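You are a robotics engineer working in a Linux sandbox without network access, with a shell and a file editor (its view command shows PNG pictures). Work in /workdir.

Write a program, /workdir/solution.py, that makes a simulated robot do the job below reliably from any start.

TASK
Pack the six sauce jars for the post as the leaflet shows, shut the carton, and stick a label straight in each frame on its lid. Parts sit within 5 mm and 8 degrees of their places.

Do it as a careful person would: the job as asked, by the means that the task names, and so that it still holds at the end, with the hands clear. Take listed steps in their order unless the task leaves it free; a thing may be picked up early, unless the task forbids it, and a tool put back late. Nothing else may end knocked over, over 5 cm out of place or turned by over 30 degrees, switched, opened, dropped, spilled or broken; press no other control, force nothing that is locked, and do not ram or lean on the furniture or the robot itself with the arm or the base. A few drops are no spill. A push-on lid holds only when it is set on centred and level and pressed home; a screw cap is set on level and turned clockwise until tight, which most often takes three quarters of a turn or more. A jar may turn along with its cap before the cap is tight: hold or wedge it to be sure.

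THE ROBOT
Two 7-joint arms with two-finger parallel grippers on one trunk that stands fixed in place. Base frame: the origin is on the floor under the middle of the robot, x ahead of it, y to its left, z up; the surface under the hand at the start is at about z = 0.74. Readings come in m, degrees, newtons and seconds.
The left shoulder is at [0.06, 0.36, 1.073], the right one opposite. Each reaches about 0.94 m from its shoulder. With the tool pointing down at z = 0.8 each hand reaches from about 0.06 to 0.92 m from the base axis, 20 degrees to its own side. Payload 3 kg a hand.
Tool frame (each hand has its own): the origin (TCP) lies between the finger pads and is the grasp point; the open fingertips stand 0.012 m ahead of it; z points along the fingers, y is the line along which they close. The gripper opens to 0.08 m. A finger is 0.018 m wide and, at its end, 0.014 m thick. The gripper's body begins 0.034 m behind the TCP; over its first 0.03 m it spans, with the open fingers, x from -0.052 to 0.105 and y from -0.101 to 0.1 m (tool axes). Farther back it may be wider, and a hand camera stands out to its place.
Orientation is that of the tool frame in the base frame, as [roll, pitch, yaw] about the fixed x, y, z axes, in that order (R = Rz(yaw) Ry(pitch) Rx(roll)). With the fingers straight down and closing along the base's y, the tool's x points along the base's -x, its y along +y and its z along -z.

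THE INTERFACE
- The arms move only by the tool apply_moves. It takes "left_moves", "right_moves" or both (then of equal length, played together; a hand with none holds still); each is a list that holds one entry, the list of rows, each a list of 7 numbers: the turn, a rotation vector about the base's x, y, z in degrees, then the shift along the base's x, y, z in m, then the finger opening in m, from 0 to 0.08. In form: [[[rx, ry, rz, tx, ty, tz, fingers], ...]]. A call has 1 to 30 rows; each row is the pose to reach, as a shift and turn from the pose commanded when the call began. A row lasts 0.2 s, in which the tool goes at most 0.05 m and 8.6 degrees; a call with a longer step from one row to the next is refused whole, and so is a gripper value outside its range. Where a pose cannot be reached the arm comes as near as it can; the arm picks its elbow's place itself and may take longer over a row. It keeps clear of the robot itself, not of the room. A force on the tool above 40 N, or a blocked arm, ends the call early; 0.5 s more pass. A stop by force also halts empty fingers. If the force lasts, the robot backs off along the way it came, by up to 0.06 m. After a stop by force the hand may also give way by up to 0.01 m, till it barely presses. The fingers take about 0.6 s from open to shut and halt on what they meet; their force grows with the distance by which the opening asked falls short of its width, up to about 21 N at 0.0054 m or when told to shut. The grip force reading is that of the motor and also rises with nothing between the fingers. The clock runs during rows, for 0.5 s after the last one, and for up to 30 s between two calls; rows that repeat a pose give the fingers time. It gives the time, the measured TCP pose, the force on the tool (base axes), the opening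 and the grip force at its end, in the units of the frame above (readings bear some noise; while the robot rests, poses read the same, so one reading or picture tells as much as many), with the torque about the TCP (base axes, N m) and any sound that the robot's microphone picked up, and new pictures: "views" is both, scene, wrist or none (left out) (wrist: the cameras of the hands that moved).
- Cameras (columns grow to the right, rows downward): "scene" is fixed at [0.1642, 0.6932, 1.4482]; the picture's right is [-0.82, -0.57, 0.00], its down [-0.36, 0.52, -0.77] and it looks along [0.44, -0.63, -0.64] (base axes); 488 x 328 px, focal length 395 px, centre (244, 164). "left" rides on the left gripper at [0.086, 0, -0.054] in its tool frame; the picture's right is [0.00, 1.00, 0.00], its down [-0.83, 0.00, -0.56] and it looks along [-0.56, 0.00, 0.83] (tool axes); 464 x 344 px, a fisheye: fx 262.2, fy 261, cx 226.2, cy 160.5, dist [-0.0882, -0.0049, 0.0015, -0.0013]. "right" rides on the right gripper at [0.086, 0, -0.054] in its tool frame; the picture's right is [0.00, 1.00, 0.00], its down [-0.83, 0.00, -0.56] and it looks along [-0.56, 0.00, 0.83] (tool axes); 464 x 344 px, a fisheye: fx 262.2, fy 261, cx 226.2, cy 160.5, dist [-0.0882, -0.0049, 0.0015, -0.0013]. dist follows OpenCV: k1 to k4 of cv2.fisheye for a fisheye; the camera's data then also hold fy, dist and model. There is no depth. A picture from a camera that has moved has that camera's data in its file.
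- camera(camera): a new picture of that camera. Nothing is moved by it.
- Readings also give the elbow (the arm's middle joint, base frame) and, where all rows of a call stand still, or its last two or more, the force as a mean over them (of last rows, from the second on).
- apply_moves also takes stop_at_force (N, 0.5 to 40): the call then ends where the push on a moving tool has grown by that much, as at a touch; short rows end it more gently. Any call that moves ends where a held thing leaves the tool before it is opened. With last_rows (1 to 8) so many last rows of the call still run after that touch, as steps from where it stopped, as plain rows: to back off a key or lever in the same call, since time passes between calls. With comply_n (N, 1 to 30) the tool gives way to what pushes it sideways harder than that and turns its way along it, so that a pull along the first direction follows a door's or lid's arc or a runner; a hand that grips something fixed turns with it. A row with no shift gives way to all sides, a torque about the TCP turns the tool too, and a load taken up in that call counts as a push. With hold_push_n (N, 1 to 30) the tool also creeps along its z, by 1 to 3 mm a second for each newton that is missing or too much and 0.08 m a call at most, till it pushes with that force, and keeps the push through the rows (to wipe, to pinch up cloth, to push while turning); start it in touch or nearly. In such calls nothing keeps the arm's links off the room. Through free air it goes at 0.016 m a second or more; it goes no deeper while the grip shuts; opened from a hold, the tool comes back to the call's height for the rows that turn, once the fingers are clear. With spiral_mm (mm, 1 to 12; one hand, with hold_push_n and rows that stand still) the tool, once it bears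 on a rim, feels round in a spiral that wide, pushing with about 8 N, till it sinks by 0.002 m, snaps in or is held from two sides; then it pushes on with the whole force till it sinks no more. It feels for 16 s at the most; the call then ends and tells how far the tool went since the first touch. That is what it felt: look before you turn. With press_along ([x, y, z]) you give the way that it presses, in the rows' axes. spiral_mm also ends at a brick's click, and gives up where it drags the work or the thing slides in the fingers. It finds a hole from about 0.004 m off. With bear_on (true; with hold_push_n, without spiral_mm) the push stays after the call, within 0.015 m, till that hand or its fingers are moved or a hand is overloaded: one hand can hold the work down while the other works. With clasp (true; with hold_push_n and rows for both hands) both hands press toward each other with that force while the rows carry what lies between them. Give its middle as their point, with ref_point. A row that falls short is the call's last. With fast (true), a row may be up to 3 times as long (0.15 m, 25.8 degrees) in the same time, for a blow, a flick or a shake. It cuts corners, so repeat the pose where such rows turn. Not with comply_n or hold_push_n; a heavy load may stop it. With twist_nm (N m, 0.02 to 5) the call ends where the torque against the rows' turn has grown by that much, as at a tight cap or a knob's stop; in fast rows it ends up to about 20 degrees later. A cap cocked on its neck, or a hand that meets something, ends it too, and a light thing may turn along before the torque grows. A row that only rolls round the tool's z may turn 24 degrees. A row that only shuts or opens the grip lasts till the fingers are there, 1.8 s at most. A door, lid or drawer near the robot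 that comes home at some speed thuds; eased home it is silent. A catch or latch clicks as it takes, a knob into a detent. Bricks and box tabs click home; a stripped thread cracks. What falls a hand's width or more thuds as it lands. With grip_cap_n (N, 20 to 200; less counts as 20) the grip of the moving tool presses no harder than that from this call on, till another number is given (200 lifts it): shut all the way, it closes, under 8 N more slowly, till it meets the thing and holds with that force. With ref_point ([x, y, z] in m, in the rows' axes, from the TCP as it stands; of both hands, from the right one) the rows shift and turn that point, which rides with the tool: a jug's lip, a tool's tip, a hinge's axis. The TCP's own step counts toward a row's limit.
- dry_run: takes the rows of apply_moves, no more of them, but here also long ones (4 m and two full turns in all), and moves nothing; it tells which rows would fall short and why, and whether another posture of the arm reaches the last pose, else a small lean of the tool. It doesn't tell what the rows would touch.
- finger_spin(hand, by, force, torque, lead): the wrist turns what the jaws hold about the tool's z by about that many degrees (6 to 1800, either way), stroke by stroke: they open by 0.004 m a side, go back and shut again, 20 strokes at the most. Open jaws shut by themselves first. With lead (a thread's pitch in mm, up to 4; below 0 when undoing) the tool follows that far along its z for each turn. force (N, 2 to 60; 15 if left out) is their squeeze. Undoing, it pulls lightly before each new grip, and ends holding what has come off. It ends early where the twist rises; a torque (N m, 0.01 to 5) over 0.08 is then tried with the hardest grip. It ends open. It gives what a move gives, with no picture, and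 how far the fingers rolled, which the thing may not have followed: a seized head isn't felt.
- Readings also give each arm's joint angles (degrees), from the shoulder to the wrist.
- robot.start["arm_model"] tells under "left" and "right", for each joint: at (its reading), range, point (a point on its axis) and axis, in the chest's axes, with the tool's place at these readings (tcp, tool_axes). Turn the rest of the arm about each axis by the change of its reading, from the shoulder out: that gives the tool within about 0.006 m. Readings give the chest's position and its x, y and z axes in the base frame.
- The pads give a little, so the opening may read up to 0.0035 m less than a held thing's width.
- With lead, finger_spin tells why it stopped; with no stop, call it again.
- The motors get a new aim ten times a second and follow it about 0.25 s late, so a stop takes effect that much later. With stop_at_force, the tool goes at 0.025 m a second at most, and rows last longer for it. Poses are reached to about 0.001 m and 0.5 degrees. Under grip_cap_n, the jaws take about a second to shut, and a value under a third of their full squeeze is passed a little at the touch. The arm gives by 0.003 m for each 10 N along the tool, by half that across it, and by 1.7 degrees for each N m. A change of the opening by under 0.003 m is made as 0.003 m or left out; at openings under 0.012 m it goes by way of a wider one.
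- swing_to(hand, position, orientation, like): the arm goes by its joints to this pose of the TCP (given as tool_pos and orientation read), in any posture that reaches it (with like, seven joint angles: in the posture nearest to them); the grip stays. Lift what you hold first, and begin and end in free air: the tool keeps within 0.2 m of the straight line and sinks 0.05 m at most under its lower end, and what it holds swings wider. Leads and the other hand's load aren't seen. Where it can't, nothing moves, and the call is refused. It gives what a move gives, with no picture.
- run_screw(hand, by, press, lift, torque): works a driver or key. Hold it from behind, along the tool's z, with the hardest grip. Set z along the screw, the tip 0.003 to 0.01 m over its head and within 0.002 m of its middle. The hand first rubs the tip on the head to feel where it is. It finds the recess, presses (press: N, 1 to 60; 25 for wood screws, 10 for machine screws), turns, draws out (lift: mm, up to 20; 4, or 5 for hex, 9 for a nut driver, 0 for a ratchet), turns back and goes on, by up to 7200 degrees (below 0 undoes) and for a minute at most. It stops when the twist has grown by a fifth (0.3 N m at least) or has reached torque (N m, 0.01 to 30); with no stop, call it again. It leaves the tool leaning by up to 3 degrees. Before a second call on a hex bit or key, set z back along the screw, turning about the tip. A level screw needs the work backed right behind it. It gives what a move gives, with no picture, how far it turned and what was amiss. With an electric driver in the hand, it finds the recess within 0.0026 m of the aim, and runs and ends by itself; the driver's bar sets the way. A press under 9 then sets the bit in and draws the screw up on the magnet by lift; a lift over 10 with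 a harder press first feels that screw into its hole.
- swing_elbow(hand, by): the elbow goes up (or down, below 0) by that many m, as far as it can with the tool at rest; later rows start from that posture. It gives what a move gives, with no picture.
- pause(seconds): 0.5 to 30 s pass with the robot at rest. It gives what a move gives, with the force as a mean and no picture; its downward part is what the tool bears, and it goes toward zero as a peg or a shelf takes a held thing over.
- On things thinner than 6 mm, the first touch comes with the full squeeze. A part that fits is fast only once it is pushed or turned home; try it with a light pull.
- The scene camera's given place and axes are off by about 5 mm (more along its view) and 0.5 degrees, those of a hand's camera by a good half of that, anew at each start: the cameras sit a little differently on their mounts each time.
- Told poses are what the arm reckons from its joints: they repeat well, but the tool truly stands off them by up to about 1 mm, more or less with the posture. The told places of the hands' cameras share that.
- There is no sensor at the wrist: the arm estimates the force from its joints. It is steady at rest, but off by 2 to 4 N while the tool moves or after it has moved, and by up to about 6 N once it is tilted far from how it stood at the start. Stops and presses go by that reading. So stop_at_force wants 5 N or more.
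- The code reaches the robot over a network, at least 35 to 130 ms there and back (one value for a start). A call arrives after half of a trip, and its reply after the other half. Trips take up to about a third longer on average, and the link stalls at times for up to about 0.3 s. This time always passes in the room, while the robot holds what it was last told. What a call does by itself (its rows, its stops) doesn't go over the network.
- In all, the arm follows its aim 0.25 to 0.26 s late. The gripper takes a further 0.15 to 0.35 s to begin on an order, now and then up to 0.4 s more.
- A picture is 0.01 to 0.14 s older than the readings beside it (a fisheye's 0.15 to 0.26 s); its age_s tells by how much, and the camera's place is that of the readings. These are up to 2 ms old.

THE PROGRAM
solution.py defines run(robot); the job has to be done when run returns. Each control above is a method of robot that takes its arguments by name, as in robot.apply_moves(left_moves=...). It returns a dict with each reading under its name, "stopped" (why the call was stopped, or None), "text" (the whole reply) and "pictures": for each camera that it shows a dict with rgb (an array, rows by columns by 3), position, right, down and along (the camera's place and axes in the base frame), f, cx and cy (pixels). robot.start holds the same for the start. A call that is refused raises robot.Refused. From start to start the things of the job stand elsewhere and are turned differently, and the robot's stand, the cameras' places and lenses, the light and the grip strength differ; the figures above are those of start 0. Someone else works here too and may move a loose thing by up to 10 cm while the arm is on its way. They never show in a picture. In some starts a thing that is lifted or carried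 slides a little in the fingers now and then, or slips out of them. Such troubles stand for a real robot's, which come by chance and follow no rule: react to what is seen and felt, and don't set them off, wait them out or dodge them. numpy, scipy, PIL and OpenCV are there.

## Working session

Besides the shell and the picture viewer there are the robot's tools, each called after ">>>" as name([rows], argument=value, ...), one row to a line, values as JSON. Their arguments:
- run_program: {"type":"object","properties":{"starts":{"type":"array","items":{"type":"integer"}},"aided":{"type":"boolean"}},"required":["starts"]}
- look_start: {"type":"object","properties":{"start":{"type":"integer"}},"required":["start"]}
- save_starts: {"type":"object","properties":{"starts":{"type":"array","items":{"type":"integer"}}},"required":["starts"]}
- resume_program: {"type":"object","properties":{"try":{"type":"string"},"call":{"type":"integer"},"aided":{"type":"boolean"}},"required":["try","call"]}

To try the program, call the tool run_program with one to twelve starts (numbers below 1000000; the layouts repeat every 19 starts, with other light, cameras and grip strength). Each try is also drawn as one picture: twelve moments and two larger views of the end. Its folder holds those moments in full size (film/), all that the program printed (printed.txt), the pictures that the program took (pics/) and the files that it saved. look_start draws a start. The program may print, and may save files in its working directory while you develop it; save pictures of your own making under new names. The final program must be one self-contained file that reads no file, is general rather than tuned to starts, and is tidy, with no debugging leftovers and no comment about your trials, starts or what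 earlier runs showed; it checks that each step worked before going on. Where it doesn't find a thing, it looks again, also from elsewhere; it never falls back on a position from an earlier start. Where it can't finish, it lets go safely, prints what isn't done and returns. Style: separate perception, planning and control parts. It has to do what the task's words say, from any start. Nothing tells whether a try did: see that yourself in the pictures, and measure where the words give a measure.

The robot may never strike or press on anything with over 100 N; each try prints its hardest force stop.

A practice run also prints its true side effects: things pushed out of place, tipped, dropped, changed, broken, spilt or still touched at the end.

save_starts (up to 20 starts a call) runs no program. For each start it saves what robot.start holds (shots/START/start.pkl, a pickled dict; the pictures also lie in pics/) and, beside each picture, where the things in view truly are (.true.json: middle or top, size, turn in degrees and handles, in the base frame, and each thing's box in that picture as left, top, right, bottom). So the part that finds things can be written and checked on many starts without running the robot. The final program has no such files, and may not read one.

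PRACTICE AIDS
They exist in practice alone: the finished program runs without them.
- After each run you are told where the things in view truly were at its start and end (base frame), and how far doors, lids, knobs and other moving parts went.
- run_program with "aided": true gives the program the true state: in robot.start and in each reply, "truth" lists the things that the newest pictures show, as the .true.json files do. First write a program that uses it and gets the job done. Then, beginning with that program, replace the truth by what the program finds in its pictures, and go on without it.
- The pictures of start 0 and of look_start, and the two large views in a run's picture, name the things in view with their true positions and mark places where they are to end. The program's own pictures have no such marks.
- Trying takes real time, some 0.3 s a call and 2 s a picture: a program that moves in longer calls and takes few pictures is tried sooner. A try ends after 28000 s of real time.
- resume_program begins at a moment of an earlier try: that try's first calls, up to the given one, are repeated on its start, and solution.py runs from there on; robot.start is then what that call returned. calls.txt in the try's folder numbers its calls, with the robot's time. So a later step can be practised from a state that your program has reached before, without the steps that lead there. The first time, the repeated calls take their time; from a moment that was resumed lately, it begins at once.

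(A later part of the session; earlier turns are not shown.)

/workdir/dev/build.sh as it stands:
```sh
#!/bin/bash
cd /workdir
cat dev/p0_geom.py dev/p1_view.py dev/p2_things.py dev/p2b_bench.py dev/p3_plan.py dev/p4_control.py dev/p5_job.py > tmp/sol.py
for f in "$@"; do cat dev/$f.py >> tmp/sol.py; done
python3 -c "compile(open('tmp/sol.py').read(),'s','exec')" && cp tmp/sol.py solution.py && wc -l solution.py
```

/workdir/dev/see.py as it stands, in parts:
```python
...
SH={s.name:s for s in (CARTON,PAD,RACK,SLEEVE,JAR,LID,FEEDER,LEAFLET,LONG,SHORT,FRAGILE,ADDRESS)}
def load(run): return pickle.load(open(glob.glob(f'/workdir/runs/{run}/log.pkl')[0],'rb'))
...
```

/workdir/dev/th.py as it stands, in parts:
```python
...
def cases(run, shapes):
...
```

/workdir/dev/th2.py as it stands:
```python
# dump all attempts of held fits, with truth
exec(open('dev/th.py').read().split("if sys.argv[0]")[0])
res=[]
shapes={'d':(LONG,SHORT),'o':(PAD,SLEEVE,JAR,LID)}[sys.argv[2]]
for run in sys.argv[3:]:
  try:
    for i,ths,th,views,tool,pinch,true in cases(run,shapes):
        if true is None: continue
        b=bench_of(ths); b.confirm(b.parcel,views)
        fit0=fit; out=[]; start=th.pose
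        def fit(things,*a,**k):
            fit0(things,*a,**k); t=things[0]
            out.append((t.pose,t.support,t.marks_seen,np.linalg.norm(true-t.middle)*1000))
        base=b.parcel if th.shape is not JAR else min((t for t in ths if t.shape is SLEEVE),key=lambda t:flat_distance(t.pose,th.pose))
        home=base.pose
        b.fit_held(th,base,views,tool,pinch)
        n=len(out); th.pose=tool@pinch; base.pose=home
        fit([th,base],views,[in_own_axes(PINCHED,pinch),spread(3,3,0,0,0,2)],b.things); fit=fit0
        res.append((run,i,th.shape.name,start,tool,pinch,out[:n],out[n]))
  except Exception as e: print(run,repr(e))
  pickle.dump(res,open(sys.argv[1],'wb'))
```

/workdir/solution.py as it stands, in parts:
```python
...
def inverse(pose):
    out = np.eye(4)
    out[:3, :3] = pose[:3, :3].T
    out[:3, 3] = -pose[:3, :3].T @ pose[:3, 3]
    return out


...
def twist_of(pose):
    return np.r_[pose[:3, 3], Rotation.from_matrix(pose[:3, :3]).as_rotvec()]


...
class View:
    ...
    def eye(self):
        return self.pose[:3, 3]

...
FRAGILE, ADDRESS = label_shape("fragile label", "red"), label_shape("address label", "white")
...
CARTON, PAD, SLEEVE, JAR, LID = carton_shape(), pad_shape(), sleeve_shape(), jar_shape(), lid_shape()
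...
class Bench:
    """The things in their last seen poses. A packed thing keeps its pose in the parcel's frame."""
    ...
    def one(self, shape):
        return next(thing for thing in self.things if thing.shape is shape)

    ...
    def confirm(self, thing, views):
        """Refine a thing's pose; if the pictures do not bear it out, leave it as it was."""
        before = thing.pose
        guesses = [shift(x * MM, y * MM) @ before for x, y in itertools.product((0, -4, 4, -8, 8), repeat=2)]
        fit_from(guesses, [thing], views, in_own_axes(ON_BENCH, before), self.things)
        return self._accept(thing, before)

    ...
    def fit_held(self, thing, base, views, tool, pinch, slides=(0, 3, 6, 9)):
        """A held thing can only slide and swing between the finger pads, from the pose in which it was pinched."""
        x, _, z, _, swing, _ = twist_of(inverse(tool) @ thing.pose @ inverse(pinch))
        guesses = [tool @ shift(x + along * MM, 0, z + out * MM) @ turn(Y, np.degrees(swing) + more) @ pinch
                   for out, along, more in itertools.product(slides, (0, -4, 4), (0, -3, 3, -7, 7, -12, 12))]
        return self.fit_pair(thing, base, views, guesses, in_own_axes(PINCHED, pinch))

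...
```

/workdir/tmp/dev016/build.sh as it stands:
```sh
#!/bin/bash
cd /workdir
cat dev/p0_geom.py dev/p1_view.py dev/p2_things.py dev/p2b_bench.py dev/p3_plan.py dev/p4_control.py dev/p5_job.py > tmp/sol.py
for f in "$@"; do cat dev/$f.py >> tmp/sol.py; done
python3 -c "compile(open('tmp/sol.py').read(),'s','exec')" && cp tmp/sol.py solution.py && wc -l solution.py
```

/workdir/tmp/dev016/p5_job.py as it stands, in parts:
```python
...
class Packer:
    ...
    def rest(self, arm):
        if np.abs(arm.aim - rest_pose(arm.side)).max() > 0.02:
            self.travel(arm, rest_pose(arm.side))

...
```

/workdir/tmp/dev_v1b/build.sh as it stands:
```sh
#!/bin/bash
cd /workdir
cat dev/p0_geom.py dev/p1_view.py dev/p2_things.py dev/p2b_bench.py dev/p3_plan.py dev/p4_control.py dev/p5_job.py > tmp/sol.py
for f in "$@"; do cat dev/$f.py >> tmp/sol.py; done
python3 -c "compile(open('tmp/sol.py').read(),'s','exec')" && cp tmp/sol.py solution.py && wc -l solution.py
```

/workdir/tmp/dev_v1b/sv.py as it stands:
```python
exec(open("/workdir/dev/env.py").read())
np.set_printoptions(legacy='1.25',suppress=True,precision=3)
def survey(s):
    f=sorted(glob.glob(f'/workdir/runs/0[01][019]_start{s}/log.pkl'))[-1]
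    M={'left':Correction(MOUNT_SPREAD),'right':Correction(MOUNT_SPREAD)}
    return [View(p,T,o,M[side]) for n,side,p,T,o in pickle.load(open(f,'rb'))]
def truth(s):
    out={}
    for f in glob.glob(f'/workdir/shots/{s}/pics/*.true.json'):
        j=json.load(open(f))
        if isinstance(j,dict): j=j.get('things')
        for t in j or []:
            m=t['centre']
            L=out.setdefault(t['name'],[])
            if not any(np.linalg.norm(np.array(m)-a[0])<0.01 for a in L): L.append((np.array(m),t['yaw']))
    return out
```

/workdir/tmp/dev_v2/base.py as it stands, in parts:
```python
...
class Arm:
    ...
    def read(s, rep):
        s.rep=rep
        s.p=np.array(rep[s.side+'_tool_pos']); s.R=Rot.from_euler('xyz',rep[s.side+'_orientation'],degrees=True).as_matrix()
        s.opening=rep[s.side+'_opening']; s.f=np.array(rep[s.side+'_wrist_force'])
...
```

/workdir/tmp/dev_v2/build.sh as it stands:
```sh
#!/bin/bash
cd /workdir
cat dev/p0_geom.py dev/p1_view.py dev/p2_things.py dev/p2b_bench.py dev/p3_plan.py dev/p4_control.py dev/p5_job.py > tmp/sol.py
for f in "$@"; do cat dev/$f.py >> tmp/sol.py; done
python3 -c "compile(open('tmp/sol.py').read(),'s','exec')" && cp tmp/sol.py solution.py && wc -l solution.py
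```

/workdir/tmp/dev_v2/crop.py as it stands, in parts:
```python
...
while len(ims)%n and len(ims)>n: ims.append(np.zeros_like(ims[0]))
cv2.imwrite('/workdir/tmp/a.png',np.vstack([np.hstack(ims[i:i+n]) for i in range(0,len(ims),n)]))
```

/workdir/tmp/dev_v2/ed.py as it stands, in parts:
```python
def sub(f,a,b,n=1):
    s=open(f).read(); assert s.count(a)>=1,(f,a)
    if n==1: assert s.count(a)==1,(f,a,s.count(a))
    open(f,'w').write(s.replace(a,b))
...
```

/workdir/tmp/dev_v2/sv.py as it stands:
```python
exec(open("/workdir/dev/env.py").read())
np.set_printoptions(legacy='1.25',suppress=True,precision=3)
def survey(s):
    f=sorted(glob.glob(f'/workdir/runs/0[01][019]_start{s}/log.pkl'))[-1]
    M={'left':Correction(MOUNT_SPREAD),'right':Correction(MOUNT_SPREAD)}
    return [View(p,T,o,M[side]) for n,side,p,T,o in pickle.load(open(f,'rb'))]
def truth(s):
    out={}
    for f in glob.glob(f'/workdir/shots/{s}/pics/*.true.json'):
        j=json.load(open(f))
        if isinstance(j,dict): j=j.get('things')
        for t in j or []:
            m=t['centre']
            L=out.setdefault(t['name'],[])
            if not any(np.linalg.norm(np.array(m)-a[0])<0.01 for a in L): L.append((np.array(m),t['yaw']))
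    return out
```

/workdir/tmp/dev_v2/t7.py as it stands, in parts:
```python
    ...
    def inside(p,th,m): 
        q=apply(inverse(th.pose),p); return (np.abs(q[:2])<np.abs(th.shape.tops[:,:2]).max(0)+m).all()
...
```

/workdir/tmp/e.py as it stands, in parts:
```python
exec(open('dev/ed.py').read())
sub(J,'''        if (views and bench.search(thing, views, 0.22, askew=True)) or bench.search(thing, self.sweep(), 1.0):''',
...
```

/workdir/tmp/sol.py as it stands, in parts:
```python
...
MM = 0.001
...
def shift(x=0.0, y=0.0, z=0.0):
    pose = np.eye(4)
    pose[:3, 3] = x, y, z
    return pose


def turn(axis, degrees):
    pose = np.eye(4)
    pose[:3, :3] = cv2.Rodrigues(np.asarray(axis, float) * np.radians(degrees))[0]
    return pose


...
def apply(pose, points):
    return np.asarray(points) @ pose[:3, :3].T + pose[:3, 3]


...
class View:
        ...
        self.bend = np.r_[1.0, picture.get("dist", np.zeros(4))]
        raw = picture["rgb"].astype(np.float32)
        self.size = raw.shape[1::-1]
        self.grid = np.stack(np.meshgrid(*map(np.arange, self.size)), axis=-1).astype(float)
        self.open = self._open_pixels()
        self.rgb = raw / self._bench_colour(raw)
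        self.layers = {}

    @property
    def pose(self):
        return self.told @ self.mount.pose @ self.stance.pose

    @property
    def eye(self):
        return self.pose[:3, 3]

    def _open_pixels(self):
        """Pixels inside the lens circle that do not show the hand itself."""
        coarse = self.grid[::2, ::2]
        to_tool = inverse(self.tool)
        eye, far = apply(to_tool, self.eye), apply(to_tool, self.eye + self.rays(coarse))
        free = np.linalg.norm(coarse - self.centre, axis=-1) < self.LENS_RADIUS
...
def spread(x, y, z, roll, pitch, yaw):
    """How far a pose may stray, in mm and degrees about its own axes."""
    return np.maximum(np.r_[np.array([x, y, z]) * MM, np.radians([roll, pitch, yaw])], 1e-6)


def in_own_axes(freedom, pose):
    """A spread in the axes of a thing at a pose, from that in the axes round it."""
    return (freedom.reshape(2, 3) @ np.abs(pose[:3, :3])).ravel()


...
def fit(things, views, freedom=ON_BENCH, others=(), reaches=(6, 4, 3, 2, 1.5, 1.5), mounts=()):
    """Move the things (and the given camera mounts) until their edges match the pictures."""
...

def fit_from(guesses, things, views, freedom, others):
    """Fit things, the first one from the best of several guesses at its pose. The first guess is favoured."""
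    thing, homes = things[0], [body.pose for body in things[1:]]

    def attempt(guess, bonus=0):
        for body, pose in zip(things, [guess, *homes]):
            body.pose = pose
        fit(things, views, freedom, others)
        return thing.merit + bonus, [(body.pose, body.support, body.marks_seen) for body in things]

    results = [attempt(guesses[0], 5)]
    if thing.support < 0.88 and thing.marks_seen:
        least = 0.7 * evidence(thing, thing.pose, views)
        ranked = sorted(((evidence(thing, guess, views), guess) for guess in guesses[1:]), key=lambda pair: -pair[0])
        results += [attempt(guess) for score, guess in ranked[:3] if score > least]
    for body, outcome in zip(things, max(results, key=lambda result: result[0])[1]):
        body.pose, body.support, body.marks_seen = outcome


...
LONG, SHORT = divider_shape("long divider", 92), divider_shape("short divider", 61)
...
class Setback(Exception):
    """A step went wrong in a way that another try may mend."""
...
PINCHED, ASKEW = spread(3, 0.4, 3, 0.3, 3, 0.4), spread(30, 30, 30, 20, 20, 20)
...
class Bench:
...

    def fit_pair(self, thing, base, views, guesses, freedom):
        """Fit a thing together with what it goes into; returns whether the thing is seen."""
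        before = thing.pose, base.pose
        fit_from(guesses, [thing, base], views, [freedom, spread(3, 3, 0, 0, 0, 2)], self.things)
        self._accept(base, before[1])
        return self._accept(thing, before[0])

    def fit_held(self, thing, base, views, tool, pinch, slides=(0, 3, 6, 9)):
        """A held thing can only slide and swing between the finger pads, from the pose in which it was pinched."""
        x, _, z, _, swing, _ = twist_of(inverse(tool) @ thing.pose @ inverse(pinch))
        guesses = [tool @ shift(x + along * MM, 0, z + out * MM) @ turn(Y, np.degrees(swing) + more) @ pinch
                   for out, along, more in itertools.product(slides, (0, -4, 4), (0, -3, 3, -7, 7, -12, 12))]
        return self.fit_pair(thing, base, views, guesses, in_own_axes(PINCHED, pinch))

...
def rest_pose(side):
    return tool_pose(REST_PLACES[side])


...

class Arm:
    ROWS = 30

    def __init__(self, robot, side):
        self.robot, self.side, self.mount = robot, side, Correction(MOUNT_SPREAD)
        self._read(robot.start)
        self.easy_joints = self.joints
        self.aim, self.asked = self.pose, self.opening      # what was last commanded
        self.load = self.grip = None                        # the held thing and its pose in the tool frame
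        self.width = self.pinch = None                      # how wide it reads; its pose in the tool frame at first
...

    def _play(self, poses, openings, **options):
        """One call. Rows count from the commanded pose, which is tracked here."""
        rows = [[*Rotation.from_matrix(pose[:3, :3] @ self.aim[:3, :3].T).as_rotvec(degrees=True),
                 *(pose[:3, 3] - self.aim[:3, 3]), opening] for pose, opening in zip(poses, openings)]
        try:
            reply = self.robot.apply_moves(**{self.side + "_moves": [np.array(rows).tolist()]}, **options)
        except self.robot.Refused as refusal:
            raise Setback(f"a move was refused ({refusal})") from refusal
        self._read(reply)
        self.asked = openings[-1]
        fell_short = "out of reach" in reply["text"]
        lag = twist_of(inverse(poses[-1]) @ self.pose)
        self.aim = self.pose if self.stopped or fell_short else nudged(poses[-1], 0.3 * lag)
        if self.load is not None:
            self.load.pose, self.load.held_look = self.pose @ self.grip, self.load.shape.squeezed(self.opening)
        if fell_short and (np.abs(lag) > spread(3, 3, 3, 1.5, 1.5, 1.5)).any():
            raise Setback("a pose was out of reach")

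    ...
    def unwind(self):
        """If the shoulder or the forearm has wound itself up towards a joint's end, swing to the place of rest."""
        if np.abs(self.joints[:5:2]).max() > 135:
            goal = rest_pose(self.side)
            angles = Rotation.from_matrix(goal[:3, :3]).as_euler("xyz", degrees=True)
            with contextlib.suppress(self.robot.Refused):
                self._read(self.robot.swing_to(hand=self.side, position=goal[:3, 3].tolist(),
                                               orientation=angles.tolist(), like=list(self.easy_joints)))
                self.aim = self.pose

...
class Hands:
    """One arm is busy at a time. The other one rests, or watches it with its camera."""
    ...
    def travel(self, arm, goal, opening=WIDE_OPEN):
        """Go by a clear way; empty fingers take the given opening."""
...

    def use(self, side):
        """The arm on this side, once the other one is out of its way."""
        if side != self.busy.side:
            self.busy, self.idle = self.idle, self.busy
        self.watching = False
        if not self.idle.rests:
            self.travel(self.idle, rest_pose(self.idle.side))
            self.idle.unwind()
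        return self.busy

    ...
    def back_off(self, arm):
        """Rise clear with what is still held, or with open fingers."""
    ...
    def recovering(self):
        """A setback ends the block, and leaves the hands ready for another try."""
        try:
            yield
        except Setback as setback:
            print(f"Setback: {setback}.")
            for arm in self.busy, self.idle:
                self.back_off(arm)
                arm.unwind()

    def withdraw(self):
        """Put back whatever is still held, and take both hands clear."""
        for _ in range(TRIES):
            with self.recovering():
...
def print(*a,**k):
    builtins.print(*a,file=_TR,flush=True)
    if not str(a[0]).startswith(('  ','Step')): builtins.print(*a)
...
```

```bash
cd /workdir && cat > dev/th4.py <<'EOF'
exec(open('dev/see.py').read().split("if __name__")[0])
R=[r for f in sys.argv[1:] for r in pickle.load(open(f,'rb'))]
print(len(R),len({r[0] for r in R}))
def disp(name,a,b):
    h=SH[name].hull; return np.linalg.norm(apply(a,h)-apply(b,h),axis=1).max()*1000
def ev(label,p,frompinch,withpin):
    errs=[]
    for run,i,name,start,tool,pinch,out,pin in R:
        o_=out+[pin]*withpin
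        sc=[o[2]*(o[1]-0.3)+5*(k==0)-p*disp(name,tool@pinch if frompinch else start,o[0]) for k,o in enumerate(o_)]
        errs.append(o_[int(np.argmax(sc))][3])
    e=np.array(errs); print(f'{label:30s} mean {e.mean():.2f} p90 {np.percentile(e,90):.1f} n>2.5 {(e>2.5).sum()} n>4 {(e>4).sum()} max {e.max():.1f}',[(R[k][0][-7:],R[k][1],R[k][2][:5],round(e[k],1)) for k in np.argsort(-e)[:5]])
for fp in (0,1):
  for wp in (0,1):
    for p in (0,0.2,0.4,0.8):
        ev(f'pen {p} frompinch {fp} pin {wp}',p,fp,wp)
EOF
python3 dev/th4.py tmp/hd.pkl; cat tmp/ho.txt; python3 dev/th4.py tmp/ho.pkl; ls runs/049*/log.pkl runs/048*/log.pkl | wc -l; grep -c TRUE-est runs/049*/trace.txt | head -3
```

```text
262 41
pen 0 frompinch 0 pin 0        mean 1.45 p90 1.8 n>2.5 11 n>4 5 max 43.7 [('tart210', 46, 'short', 43.7), ('tart210', 44, 'short', 26.7), ('_start8', 47, 'short', 15.7), ('tart210', 42, 'short', 11.2), ('_start8', 45, 'short', 5.3)]
pen 0.2 frompinch 0 pin 0      mean 1.33 p90 1.8 n>2.5 10 n>4 4 max 43.7 [('tart210', 46, 'short', 43.7), ('tart210', 42, 'short', 11.2), ('tart210', 44, 'short', 9.4), ('_start8', 45, 'short', 5.3), ('start52', 33, 'short', 3.5)]
pen 0.4 frompinch 0 pin 0      mean 1.23 p90 1.8 n>2.5 10 n>4 3 max 25.2 [('tart210', 46, 'short', 25.2), ('tart210', 44, 'short', 9.4), ('_start8', 45, 'short', 5.3), ('start52', 33, 'short', 3.5), ('tart161', 35, 'short', 3.2)]
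pen 0.8 frompinch 0 pin 0      mean 1.23 p90 1.8 n>2.5 10 n>4 3 max 25.2 [('tart210', 46, 'short', 25.2), ('tart210', 44, 'short', 9.4), ('_start8', 45, 'short', 5.3), ('start52', 33, 'short', 3.5), ('tart161', 35, 'short', 3.2)]
pen 0 frompinch 0 pin 1        mean 1.46 p90 1.8 n>2.5 11 n>4 6 max 43.7 [('tart210', 46, 'short', 43.7), ('tart210', 44, 'short', 26.7), ('_start8', 47, 'short', 15.7), ('tart210', 42, 'short', 11.2), ('_start8', 45, 'short', 5.3)]
pen 0.2 frompinch 0 pin 1      mean 1.33 p90 1.8 n>2.5 10 n>4 5 max 43.7 [('tart210', 46, 'short', 43.7), ('tart210', 42, 'short', 11.2), ('tart210', 44, 'short', 9.4), ('_start8', 45, 'short', 5.3), ('tart153', 38, 'short', 4.4)]
pen 0.4 frompinch 0 pin 1      mean 1.23 p90 1.8 n>2.5 10 n>4 4 max 25.2 [('tart210', 46, 'short', 25.2), ('tart210', 44, 'short', 9.4), ('_start8', 45, 'short', 5.3), ('tart153', 38, 'short', 4.4), ('start52', 33, 'short', 3.5)]
pen 0.8 frompinch 0 pin 1      mean 1.22 p90 1.8 n>2.5 10 n>4 3 max 25.2 [('tart210', 46, 'short', 25.2), ('tart210', 44, 'short', 9.4), ('_start8', 45, 'short', 5.3), ('start52', 33, 'short', 3.5), ('tart161', 35, 'short', 3.2)]
pen 0 frompinch 1 pin 0        mean 1.45 p90 1.8 n>2.5 11 n>4 5 max 43.7 [('tart210', 46, 'short', 43.7), ('tart210', 44, 'short', 26.7), ('_start8', 47, 'short', 15.7), ('tart210', 42, 'short', 11.2), ('_start8', 45, 'short', 5.3)]
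pen 0.2 frompinch 1 pin 0      mean 1.33 p90 1.8 n>2.5 10 n>4 4 max 43.7 [('tart210', 46, 'short', 43.7), ('tart210', 42, 'short', 11.2), ('tart210', 44, 'short', 9.4), ('_start8', 45, 'short', 5.3), ('start52', 33, 'short', 3.5)]
pen 0.4 frompinch 1 pin 0      mean 1.23 p90 1.8 n>2.5 10 n>4 3 max 25.2 [('tart210', 46, 'short', 25.2), ('tart210', 44, 'short', 9.4), ('_start8', 45, 'short', 5.3), ('start52', 33, 'short', 3.5), ('tart161', 35, 'short', 3.2)]
pen 0.8 frompinch 1 pin 0      mean 1.23 p90 1.8 n>2.5 10 n>4 3 max 25.2 [('tart210', 46, 'short', 25.2), ('tart210', 44, 'short', 9.4), ('_start8', 45, 'short', 5.3), ('start52', 33, 'short', 3.5), ('tart161', 35, 'short', 3.2)]
pen 0 frompinch 1 pin 1        mean 1.46 p90 1.8 n>2.5 11 n>4 6 max 43.7 [('tart210', 46, 'short', 43.7), ('tart210', 44, 'short', 26.7), ('_start8', 47, 'short', 15.7), ('tart210', 42, 'short', 11.2), ('_start8', 45, 'short', 5.3)]
pen 0.2 frompinch 1 pin 1      mean 1.14 p90 1.7 n>2.5 9 n>4 3 max 11.2 [('tart210', 42, 'short', 11.2), ('_start8', 45, 'short', 5.3), ('tart153', 38, 'short', 4.4), ('start52', 33, 'short', 3.5), ('tart161', 35, 'short', 3.2)]
pen 0.4 frompinch 1 pin 1      mean 1.09 p90 1.7 n>2.5 8 n>4 1 max 4.4 [('tart153', 38, 'short', 4.4), ('start52', 33, 'short', 3.5), ('tart161', 35, 'short', 3.2), ('tart169', 28, 'long ', 3.0), ('tart210', 46, 'short', 2.8)]
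pen 0.8 frompinch 1 pin 1      mean 1.08 p90 1.7 n>2.5 8 n>4 0 max 3.5 [('start52', 33, 'short', 3.5), ('tart161', 35, 'short', 3.2), ('tart169', 28, 'long ', 3.0), ('tart153', 38, 'short', 3.0), ('tart210', 46, 'short', 2.8)]
82 3
pen 0 frompinch 0 pin 0        mean 8.37 p90 4.7 n>2.5 12 n>4 9 max 107.3 [('tart216', 104, 'sauce', 107.3), ('tart214', 96, 'sauce', 106.3), ('tart222', 123, 'sauce', 106.0), ('tart222', 124, 'sauce', 83.5), ('tart216', 105, 'sauce', 83.5)]
pen 0.2 frompinch 0 pin 0      mean 8.37 p90 4.7 n>2.5 12 n>4 9 max 107.3 [('tart216', 104, 'sauce', 107.3), ('tart214', 96, 'sauce', 106.3), ('tart222', 123, 'sauce', 106.0), ('tart222', 124, 'sauce', 83.5), ('tart216', 105, 'sauce', 83.5)]
pen 0.4 frompinch 0 pin 0      mean 8.37 p90 4.7 n>2.5 12 n>4 9 max 107.3 [('tart216', 104, 'sauce', 107.3), ('tart214', 96, 'sauce', 106.3), ('tart222', 123, 'sauce', 106.0), ('tart222', 124, 'sauce', 83.5), ('tart216', 105, 'sauce', 83.5)]
pen 0.8 frompinch 0 pin 0      mean 8.37 p90 4.7 n>2.5 12 n>4 9 max 107.3 [('tart216', 104, 'sauce', 107.3), ('tart214', 96, 'sauce', 106.3), ('tart222', 123, 'sauce', 106.0), ('tart222', 124, 'sauce', 83.5), ('tart216', 105, 'sauce', 83.5)]
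pen 0 frompinch 0 pin 1        mean 8.37 p90 4.7 n>2.5 12 n>4 9 max 107.3 [('tart216', 104, 'sauce', 107.3), ('tart214', 96, 'sauce', 106.3), ('tart222', 123, 'sauce', 106.0), ('tart222', 124, 'sauce', 83.5), ('tart216', 105, 'sauce', 83.5)]
pen 0.2 frompinch 0 pin 1      mean 8.37 p90 4.7 n>2.5 12 n>4 9 max 107.3 [('tart216', 104, 'sauce', 107.3), ('tart214', 96, 'sauce', 106.3), ('tart222', 123, 'sauce', 106.0), ('tart222', 124, 'sauce', 83.5), ('tart216', 105, 'sauce', 83.5)]
pen 0.4 frompinch 0 pin 1      mean 8.37 p90 4.7 n>2.5 12 n>4 9 max 107.3 [('tart216', 104, 'sauce', 107.3), ('tart214', 96, 'sauce', 106.3), ('tart222', 123, 'sauce', 106.0), ('tart222', 124, 'sauce', 83.5), ('tart216', 105, 'sauce', 83.5)]
pen 0.8 frompinch 0 pin 1      mean 8.37 p90 4.7 n>2.5 12 n>4 9 max 107.3 [('tart216', 104, 'sauce', 107.3), ('tart214', 96, 'sauce', 106.3), ('tart222', 123, 'sauce', 106.0), ('tart222', 124, 'sauce', 83.5), ('tart216', 105, 'sauce', 83.5)]
pen 0 frompinch 1 pin 0        mean 8.37 p90 4.7 n>2.5 12 n>4 9 max 107.3 [('tart216', 104, 'sauce', 107.3), ('tart214', 96, 'sauce', 106.3), ('tart222', 123, 'sauce', 106.0), ('tart222', 124, 'sauce', 83.5), ('tart216', 105, 'sauce', 83.5)]
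pen 0.2 frompinch 1 pin 0      mean 8.37 p90 4.7 n>2.5 12 n>4 9 max 107.3 [('tart216', 104, 'sauce', 107.3), ('tart214', 96, 'sauce', 106.3), ('tart222', 123, 'sauce', 106.0), ('tart222', 124, 'sauce', 83.5), ('tart216', 105, 'sauce', 83.5)]
pen 0.4 frompinch 1 pin 0      mean 8.37 p90 4.7 n>2.5 12 n>4 9 max 107.3 [('tart216', 104, 'sauce', 107.3), ('tart214', 96, 'sauce', 106.3), ('tart222', 123, 'sauce', 106.0), ('tart222', 124, 'sauce', 83.5), ('tart216', 105, 'sauce', 83.5)]
pen 0.8 frompinch 1 pin 0      mean 8.37 p90 4.7 n>2.5 12 n>4 9 max 107.3 [('tart216', 104, 'sauce', 107.3), ('tart214', 96, 'sauce', 106.3), ('tart222', 123, 'sauce', 106.0), ('tart222', 124, 'sauce', 83.5), ('tart216', 105, 'sauce', 83.5)]
pen 0 frompinch 1 pin 1        mean 8.37 p90 4.7 n>2.5 12 n>4 9 max 107.3 [('tart216', 104, 'sauce', 107.3), ('tart214', 96, 'sauce', 106.3), ('tart222', 123, 'sauce', 106.0), ('tart222', 124, 'sauce', 83.5), ('tart216', 105, 'sauce', 83.5)]
pen 0.2 frompinch 1 pin 1      mean 8.37 p90 4.7 n>2.5 12 n>4 9 max 107.3 [('tart216', 104, 'sauce', 107.3), ('tart214', 96, 'sauce', 106.3), ('tart222', 123, 'sauce', 106.0), ('tart222', 124, 'sauce', 83.5), ('tart216', 105, 'sauce', 83.5)]
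pen 0.4 frompinch 1 pin 1      mean 8.37 p90 4.7 n>2.5 12 n>4 9 max 107.3 [('tart216', 104, 'sauce', 107.3), ('tart214', 96, 'sauce', 106.3), ('tart222', 123, 'sauce', 106.0), ('tart222', 124, 'sauce', 83.5), ('tart216', 105, 'sauce', 83.5)]
pen 0.8 frompinch 1 pin 1      mean 8.37 p90 4.7 n>2.5 12 n>4 9 max 107.3 [('tart216', 104, 'sauce', 107.3), ('tart214', 96, 'sauce', 106.3), ('tart222', 123, 'sauce', 106.0), ('tart222', 124, 'sauce', 83.5), ('tart216', 105, 'sauce', 83.5)]
24
runs/049_start104/trace.txt:5
runs/049_start107/trace.txt:5
runs/049_start109/trace.txt:7
```

```bash
cd /workdir && cat dev/ed.py && python3 - <<'EOF'
exec(open('dev/ed.py').read())
sub(V,'''def fit_from(guesses, things, views, freedom, others):
    """Fit things, the first one from the best of several guesses at its pose. The first guess is favoured."""
    thing, homes = things[0], [body.pose for body in things[1:]]

    def attempt(guess, bonus=0):
        for body, pose in zip(things, [guess, *homes]):
            body.pose = pose
        fit(things, views, freedom, others)
''','''def fit_from(guesses, things, views, freedom, others, usual=None):
    """Fit things, the first one from the best of several guesses at its pose. The first guess is favoured.

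    If it has a usual pose, that is tried too, and a fit needs the more merit the farther it ends from there.
    """
    thing, homes = things[0], [body.pose for body in things[1:]]

    def attempt(guess, bonus=0):
        for body, pose in zip(things, [guess, *homes]):
            body.pose = pose
        fit(things, views, freedom, others)
        if usual is not None:
            strayed = apply(thing.pose, thing.shape.hull) - apply(usual, thing.shape.hull)
            bonus -= np.linalg.norm(strayed, axis=1).max() / (2 * MM)
''')
sub(V,'''for score, guess in ranked[:3] if score > least]
''','''for score, guess in ranked[:3] if score > least]
        results += [] if usual is None else [attempt(usual)]
''')
sub(B,'''    def fit_pair(self, thing, base, views, guesses, freedom):''','''    def fit_pair(self, thing, base, views, guesses, freedom, usual=None):''')
sub(B,'''[freedom, spread(3, 3, 0, 0, 0, 2)], self.things)''','''[freedom, spread(3, 3, 0, 0, 0, 2)], self.things, usual)''')
sub(B,'''guesses, in_own_axes(PINCHED, pinch))''','''guesses, in_own_axes(PINCHED, pinch), tool @ pinch)''')
sub(C,'''class Arm:
''','''class OutOfReach(Setback):
    """An arm fell short of a pose, for its posture or for the other arm."""


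class Arm:
''')
sub(C,'''raise Setback("a pose was out of reach")''','''raise OutOfReach("a pose was out of reach")''')
sub(J,'''            for arm in self.busy, self.idle:
                self.back_off(arm)
                arm.unwind()
''','''            for arm in self.busy, self.idle:
                self.back_off(arm)
            for arm in self.idle, self.busy:
                if isinstance(setback, OutOfReach) or arm.wound_up:
                    with contextlib.suppress(Setback):
                        self.retire(arm)
''')
sub(J,'''    def use(self, side):
''','''    def retire(self, arm):
        """Go to the place of rest, and take an easy posture there."""
        try:
            self.travel(arm, rest_pose(arm.side))
        finally:
            arm.unwind()

    def use(self, side):
''')
sub(J,'''            self.travel(self.idle, rest_pose(self.idle.side))
            self.idle.unwind()
''','''            self.retire(self.idle)
''')
sub(C,'''    def _play(self''','''    @property
    def wound_up(self):
        """Whether the shoulder or the forearm has turned towards a joint's end."""
        return np.abs(self.joints[:5:2]).max() > 135

    def _play(self''')
sub(C,'''        """If the shoulder or the forearm has wound itself up towards a joint's end, swing to the place of rest."""
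        if np.abs(self.joints[:5:2]).max() > 135:
''','''        """If need be, swing by the joints to the place of rest, in the posture that the arm had at first."""
        if self.wound_up:
''')
EOF
grep -n "unwind\|retire\|wound_up" dev/p*.py; grep -n -B12 -A6 "swing" runs/052_start2*/trace.txt | grep -c . ; sed -n 585,591p runs/050_start210/calls.txt
```

```text
def sub(f,a,b,n=1):
    s=open(f).read(); assert s.count(a)>=1,(f,a)
    if n==1: assert s.count(a)==1,(f,a,s.count(a))
    open(f,'w').write(s.replace(a,b))
G='dev/p0_geom.py'; V='dev/p1_view.py'; T='dev/p2_things.py'; B='dev/p2b_bench.py'; P='dev/p3_plan.py'; C='dev/p4_control.py'; J='dev/p5_job.py'

def between(f,a,b,new):
    s=open(f).read(); assert s.count(a)==1,(f,a,s.count(a)); i=s.index(a); j=s.index(b,i) if b else len(s); open(f,'w').write(s[:i]+new+s[j:])
dev/p4_control.py:40:    def wound_up(self):
dev/p4_control.py:87:    def unwind(self):
dev/p4_control.py:89:        if self.wound_up:
dev/p5_job.py:36:    def retire(self, arm):
dev/p5_job.py:41:            arm.unwind()
dev/p5_job.py:49:            self.retire(self.idle)
dev/p5_job.py:87:                if isinstance(setback, OutOfReach) or arm.wound_up:
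dev/p5_job.py:89:                        self.retire(arm)
0
585 1194.5 s apply_moves
586 1197.5 s apply_moves
587 1197.5 s camera
588 1197.6 s camera
589 1201.7 s apply_moves
590 1208.3 s apply_moves
591 1213.0 s swing_to
```

```bash
cd /workdir && python3 - <<'EOF'
exec(open('dev/ed.py').read())
sub(J,'''    def retire(self, arm):
        """Go to the place of rest, and take an easy posture there."""
        try:
            self.travel(arm, rest_pose(arm.side))
        finally:
            arm.unwind()

''','')
sub(J,'''            self.retire(self.idle)
''','''            self.travel(self.idle, rest_pose(self.idle.side))
            self.idle.unwind()
''')
sub(J,'''                if isinstance(setback, OutOfReach) or arm.wound_up:
                    with contextlib.suppress(Setback):
                        self.retire(arm)
''','''                if isinstance(setback, OutOfReach) and not arm.rests:     # the arms may block each other
                    with contextlib.suppress(Setback):
                        self.travel(arm, rest_pose(arm.side))
                arm.unwind()
''')
sub(C,'''    @property
    def wound_up(self):
        """Whether the shoulder or the forearm has turned towards a joint's end."""
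        return np.abs(self.joints[:5:2]).max() > 135

''','')
sub(C,'''        """If need be, swing by the joints to the place of rest, in the posture that the arm had at first."""
        if self.wound_up:
''','''        """If the shoulder or the forearm has wound itself up towards a joint's end, swing to the place of rest."""
        if np.abs(self.joints[:5:2]).max() > 135:
''')
EOF
dev/build.sh; diff tmp/final_v2.py solution.py; cp tmp/final_v2.py solution.py
cat > dev/th5.py <<'EOF'
exec(open('dev/th.py').read().split("if sys.argv[0]")[0])
ff=fit_from
for run in sys.argv[1:]:
    L=load(run)
    for i,ths,th,views,tool,pinch,true in cases(run,(ADDRESS,FRAGILE)):
        b=Bench(); b.things=ths; b.parcel=b.one(LID); b.confirm(b.parcel,views); out=[]; p0=th.pose; h0=b.parcel.pose
        for new in (0,1):
            th.pose=p0; b.parcel.pose=h0
            for v in views: v.stance.pose=np.eye(4)
            fit_from=ff if new else (lambda *a: ff(*a[:5]))
            ok=b.fit_held(th,b.parcel,views,tool,pinch,(0,-4,-8,4,8)); s=twist_of(inverse(tool)@th.pose@inverse(pinch))
            err=np.linalg.norm(true-th.place)*1000 if true is not None else np.nan
            out.append(f'{ok} {th.support:.2f}/{th.marks_seen} x{s[0]*1000:.1f} z{s[2]*1000:.1f} sw{np.degrees(s[4]):.1f} err{err:.1f}')
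        fit_from=ff
        print(run,i,th.shape.name[0],out[0],'| same' if out[0]==out[1] else '| '+out[1],flush=True)
EOF
pkill -f th2.py; python3 dev/th5.py $(ls runs | grep ^049) > tmp/l1.txt 2>&1 & python3 dev/th5.py $(ls runs | grep ^048) > tmp/l2.txt 2>&1; wait; cat tmp/l1.txt tmp/l2.txt | grep -v same; cat tmp/l1.txt tmp/l2.txt | grep -c same
```

```text
2067 solution.py
499,500c499,503
< def fit_from(guesses, things, views, freedom, others):
<     """Fit things, the first one from the best of several guesses at its pose. The first guess is favoured."""
---
> def fit_from(guesses, things, views, freedom, others, usual=None):
>     """Fit things, the first one from the best of several guesses at its pose. The first guess is favoured.
> 
>     If it has a usual pose, that is tried too, and a fit needs the more merit the farther it ends from there.
>     """
506a510,512
>         if usual is not None:
>             strayed = apply(thing.pose, thing.shape.hull) - apply(usual, thing.shape.hull)
>             bonus -= np.linalg.norm(strayed, axis=1).max() / (2 * MM)
513a520
>         results += [] if usual is None else [attempt(usual)]
905c912
<     def fit_pair(self, thing, base, views, guesses, freedom):
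---
>     def fit_pair(self, thing, base, views, guesses, freedom, usual=None):
908c915
<         fit_from(guesses, [thing, base], views, [freedom, spread(3, 3, 0, 0, 0, 2)], self.things)
---
>         fit_from(guesses, [thing, base], views, [freedom, spread(3, 3, 0, 0, 0, 2)], self.things, usual)
917c924
<         return self.fit_pair(thing, base, views, guesses, in_own_axes(PINCHED, pinch))
---
>         return self.fit_pair(thing, base, views, guesses, in_own_axes(PINCHED, pinch), tool @ pinch)
1415a1423,1426
> class OutOfReach(Setback):
>     """An arm fell short of a pose, for its posture or for the other arm."""
> 
> 
1456c1467
<             raise Setback("a pose was out of reach")
---
>             raise OutOfReach("a pose was out of reach")
1619a1631,1634
>             for arm in self.idle, self.busy:
>                 if isinstance(setback, OutOfReach) and not arm.rests:     # the arms may block each other
>                     with contextlib.suppress(Setback):
>                         self.travel(arm, rest_pose(arm.side))
48
```

```bash
cd /workdir && cat > dev/xn.py <<'EOF'


_ff = fit_from
def fit_from(*a): return _ff(*a[:5])
EOF
cat > dev/inside.py <<'EOF'
# inside.py RUNPREFIX : for each try, the last picture that shows much gold (the jars' caps in the carton)
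import sys,glob,cv2,numpy as np,os
ims=[]
for r in sorted(glob.glob(f'/workdir/runs/{sys.argv[1]}_start*')):
    fs=sorted(glob.glob(r+'/pics/*_left.png')+glob.glob(r+'/pics/*_right.png')); sc=[]
    for f in fs:
        a=cv2.blur(cv2.imread(f),(5,5)).astype(float)+4
        sc.append(((a[...,0]/a[...,1]<0.5)&(a[...,2]/a[...,1]<1.6)&(a[...,2]>a[...,1])&(a[...,1]>50)).mean())
    sc=np.array(sc); k=max(i for i in range(len(fs)) if sc[i]>0.45*sc.max())
    im=cv2.imread(fs[k]); im=np.clip(im*(110/np.percentile(im,70)),0,255).astype(np.uint8)
    cv2.putText(im,os.path.basename(r)[4:]+' '+os.path.basename(fs[k]),(5,16),0,0.55,(0,255,255),2); ims.append(im)
while len(ims)%4: ims.append(0*ims[0])
cv2.imwrite('/workdir/tmp/a.png',np.vstack([np.hstack(ims[i:i+4]) for i in range(0,len(ims),4)]))
EOF
python3 dev/inside.py 050; dev/build.sh xd xn tail
```

```text
2181 solution.py
```

View /workdir/tmp/a.png

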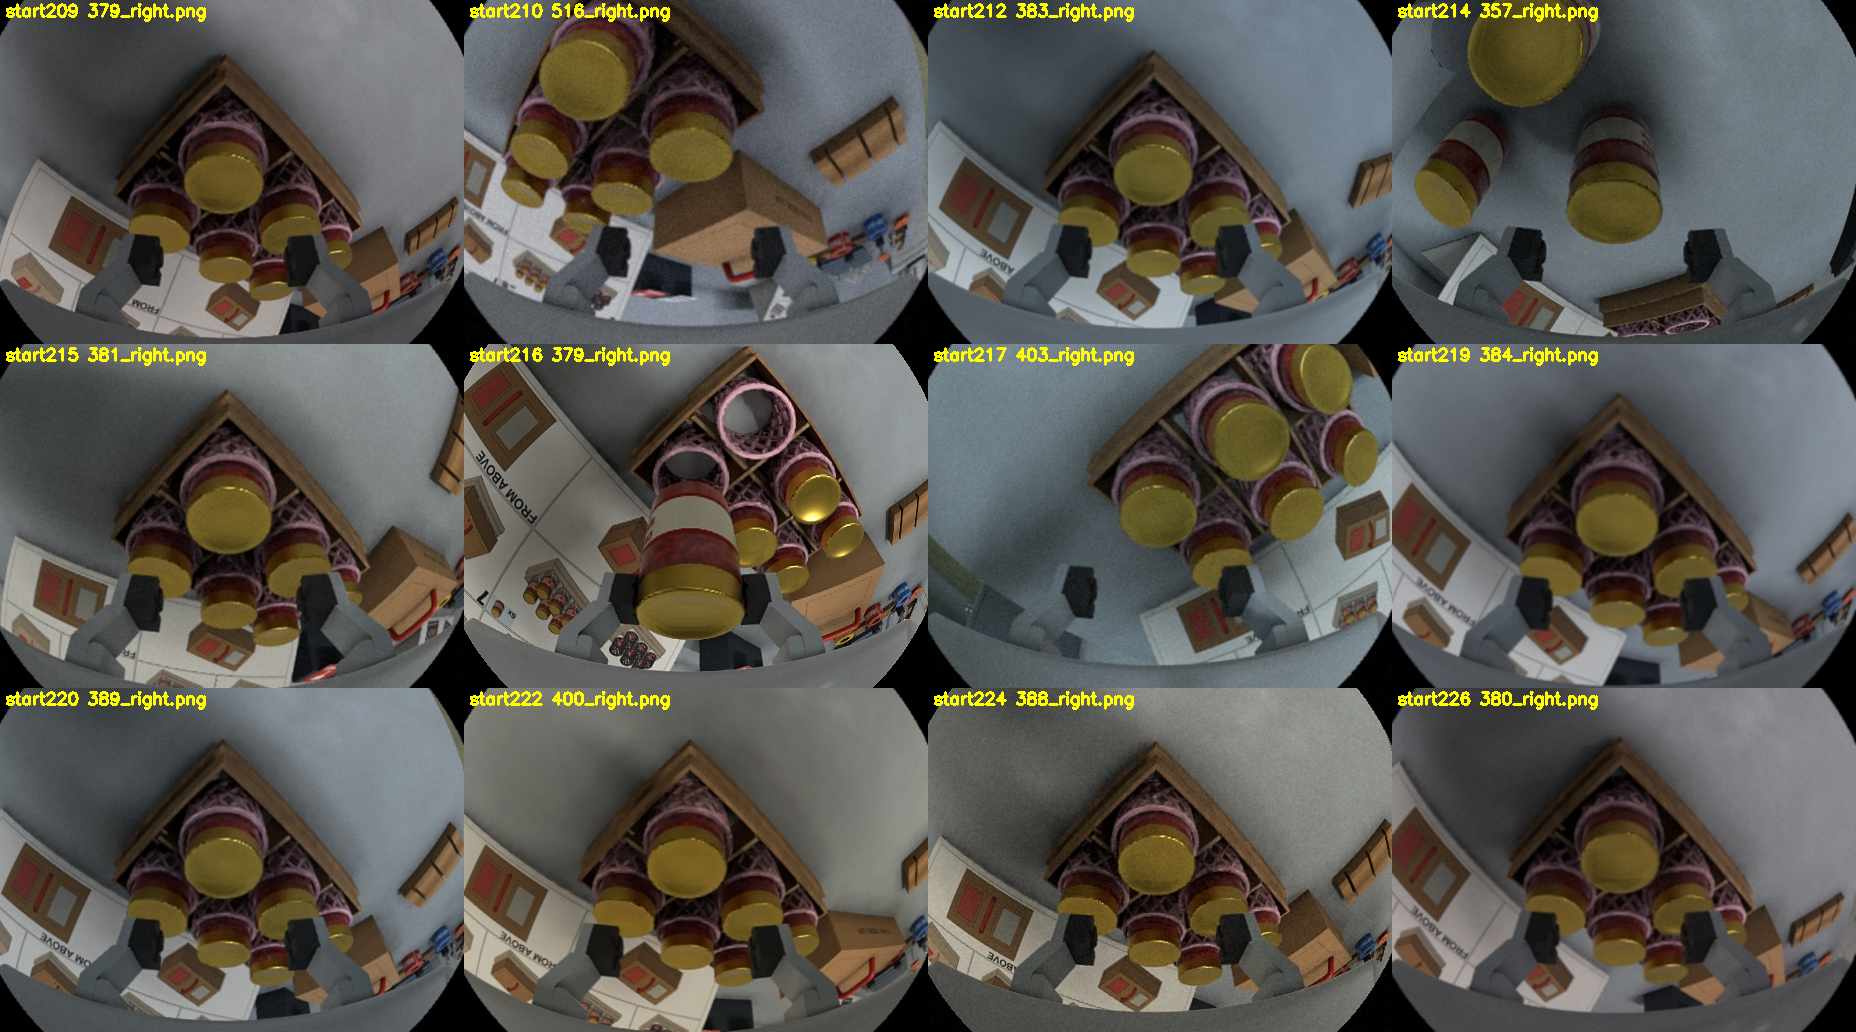

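>>> run_program(starts=[210], aided=true)

```text
start 210: the program ran to its end; ended at 254 s after 129 calls; force stops 0; side effects: none; picture: runs/053_start210/film.png
truly, at the start (base frame, m): jar carton middle [0.665, -0.011, 0.763], turned -1.0 degrees; foam pad middle [0.472, -0.018, 0.745], turned 100.0 degrees; long divider middle [0.555, 0.205, 0.764], turned -87.0 degrees; short divider middle [0.513, 0.202, 0.764], turned -87.0 degrees; short divider middle [0.471, 0.2, 0.764], turned -87.0 degrees; net sleeve middle [0.477, -0.163, 0.764], turned 79.0 degrees; sauce jar middle [0.648, -0.286, 0.775], turned -92.0 degrees; net sleeve middle [0.446, -0.24, 0.764], turned -178.0 degrees; sauce jar middle [0.752, -0.244, 0.775], turned 94.0 degrees; net sleeve middle [0.464, -0.327, 0.764], turned 130.0 degrees; sauce jar middle [0.657, -0.366, 0.775], turned -43.0 degrees; net sleeve middle [0.737, -0.135, 0.764], turned 167.0 degrees; sauce jar middle [0.651, -0.212, 0.775], turned 140.0 degrees; net sleeve middle [0.568, -0.251, 0.764], turned 180.0 degrees; sauce jar middle [0.867, -0.311, 0.775], turned 71.0 degrees; net sleeve middle [0.548, -0.339, 0.764], turned 172.0 degrees
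truly, at the end (base frame, m): jar carton middle [0.663, -0.009, 0.763], turned -1.0 degrees; foam pad middle [0.663, -0.009, 0.749], turned 179.0 degrees; long divider middle [0.663, -0.009, 0.771], turned -1.0 degrees; short divider middle [0.694, -0.01, 0.771], turned -91.0 degrees; short divider middle [0.632, -0.008, 0.771], turned -91.0 degrees; net sleeve middle [0.477, -0.163, 0.764], turned 79.0 degrees; sauce jar middle [0.648, -0.286, 0.775], turned -92.0 degrees; net sleeve middle [0.446, -0.24, 0.764], turned -178.0 degrees; sauce jar middle [0.752, -0.244, 0.775], turned 94.0 degrees; net sleeve middle [0.464, -0.327, 0.764], turned 130.0 degrees; sauce jar middle [0.657, -0.366, 0.775], turned -43.0 degrees; net sleeve middle [0.737, -0.135, 0.764], turned 167.0 degrees; sauce jar middle [0.651, -0.212, 0.775], turned 140.0 degrees; net sleeve middle [0.568, -0.251, 0.764], turned 180.0 degrees; sauce jar middle [0.867, -0.311, 0.775], turned 71.0 degrees; net sleeve middle [0.548, -0.339, 0.764], turned 172.0 degrees
The parcel is packed, shut and labelled.
cpu 27.105431551
```

```bash
cd /workdir && cat > dev/xb.py <<'EOF'


# test only: make the held short divider seem to swing further at each look, till the arms block each other
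_fh = Bench.fit_held
_B = {'on': True, 'n': 0}
def _fit_held(self, thing, base, views, tool, pinch, *a):
    seen = _fh(self, thing, base, views, tool, pinch, *a)
    if _B['on'] and thing.shape is SHORT and any(t.shape is SHORT for t in self.packed):
        _B['n'] += 1
        if _B['n'] > 1:
            k = min(_B['n'] - 1, 4)
            thing.pose = tool @ shift(z=6 * k * MM) @ turn(Y, -14.5 * k) @ pinch
            return True
    return seen
Bench.fit_held = _fit_held
_bo = Hands.back_off
def _back_off(self, arm):
    if _B['n'] > 1: _B['on'] = False
    _bo(self, arm)
Hands.back_off = _back_off
EOF
dev/build.sh xd xb tail
```

```text
2197 solution.py
```

>>> run_program(starts=[210], aided=true)

```text
start 210: the program ran to its end; ended at 322 s after 163 calls; force stops 0; side effects: none; picture: runs/054_start210/film.png
truly, at the start (base frame, m): jar carton middle [0.665, -0.011, 0.763], turned -1.0 degrees; foam pad middle [0.472, -0.018, 0.745], turned 100.0 degrees; long divider middle [0.555, 0.205, 0.764], turned -87.0 degrees; short divider middle [0.513, 0.202, 0.764], turned -87.0 degrees; short divider middle [0.471, 0.2, 0.764], turned -87.0 degrees; net sleeve middle [0.477, -0.163, 0.764], turned 79.0 degrees; sauce jar middle [0.648, -0.286, 0.775], turned -92.0 degrees; net sleeve middle [0.446, -0.24, 0.764], turned -178.0 degrees; sauce jar middle [0.752, -0.244, 0.775], turned 94.0 degrees; net sleeve middle [0.464, -0.327, 0.764], turned 130.0 degrees; sauce jar middle [0.657, -0.366, 0.775], turned -43.0 degrees; net sleeve middle [0.737, -0.135, 0.764], turned 167.0 degrees; sauce jar middle [0.651, -0.212, 0.775], turned 140.0 degrees; net sleeve middle [0.568, -0.251, 0.764], turned 180.0 degrees; sauce jar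 middle [0.867, -0.311, 0.775], turned 71.0 degrees; net sleeve middle [0.548, -0.339, 0.764], turned 172.0 degrees
truly, at the end (base frame, m): jar carton middle [0.663, -0.01, 0.763], turned 0.0 degrees; foam pad middle [0.662, -0.011, 0.749], turned 179.0 degrees; long divider middle [0.663, -0.011, 0.771], turned 0.0 degrees; short divider middle [0.694, -0.012, 0.771], turned -91.0 degrees; short divider middle [0.631, -0.01, 0.771], turned -91.0 degrees; net sleeve middle [0.477, -0.163, 0.764], turned 79.0 degrees; sauce jar middle [0.648, -0.286, 0.775], turned -92.0 degrees; net sleeve middle [0.446, -0.24, 0.764], turned -178.0 degrees; sauce jar middle [0.752, -0.244, 0.775], turned 94.0 degrees; net sleeve middle [0.464, -0.327, 0.764], turned 130.0 degrees; sauce jar middle [0.657, -0.366, 0.775], turned -43.0 degrees; net sleeve middle [0.737, -0.135, 0.764], turned 167.0 degrees; sauce jar middle [0.651, -0.212, 0.775], turned 140.0 degrees; net sleeve middle [0.568, -0.251, 0.764], turned 180.0 degrees; sauce jar middle [0.867, -0.311, 0.775], turned 71.0 degrees; net sleeve middle [0.548, -0.339, 0.764], turned 172.0 degrees
Setback: a pose was out of reach.
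Setback: the hand cannot bring the short divider to its place.
The parcel is packed, shut and labelled.
cpu 33.184876072
```

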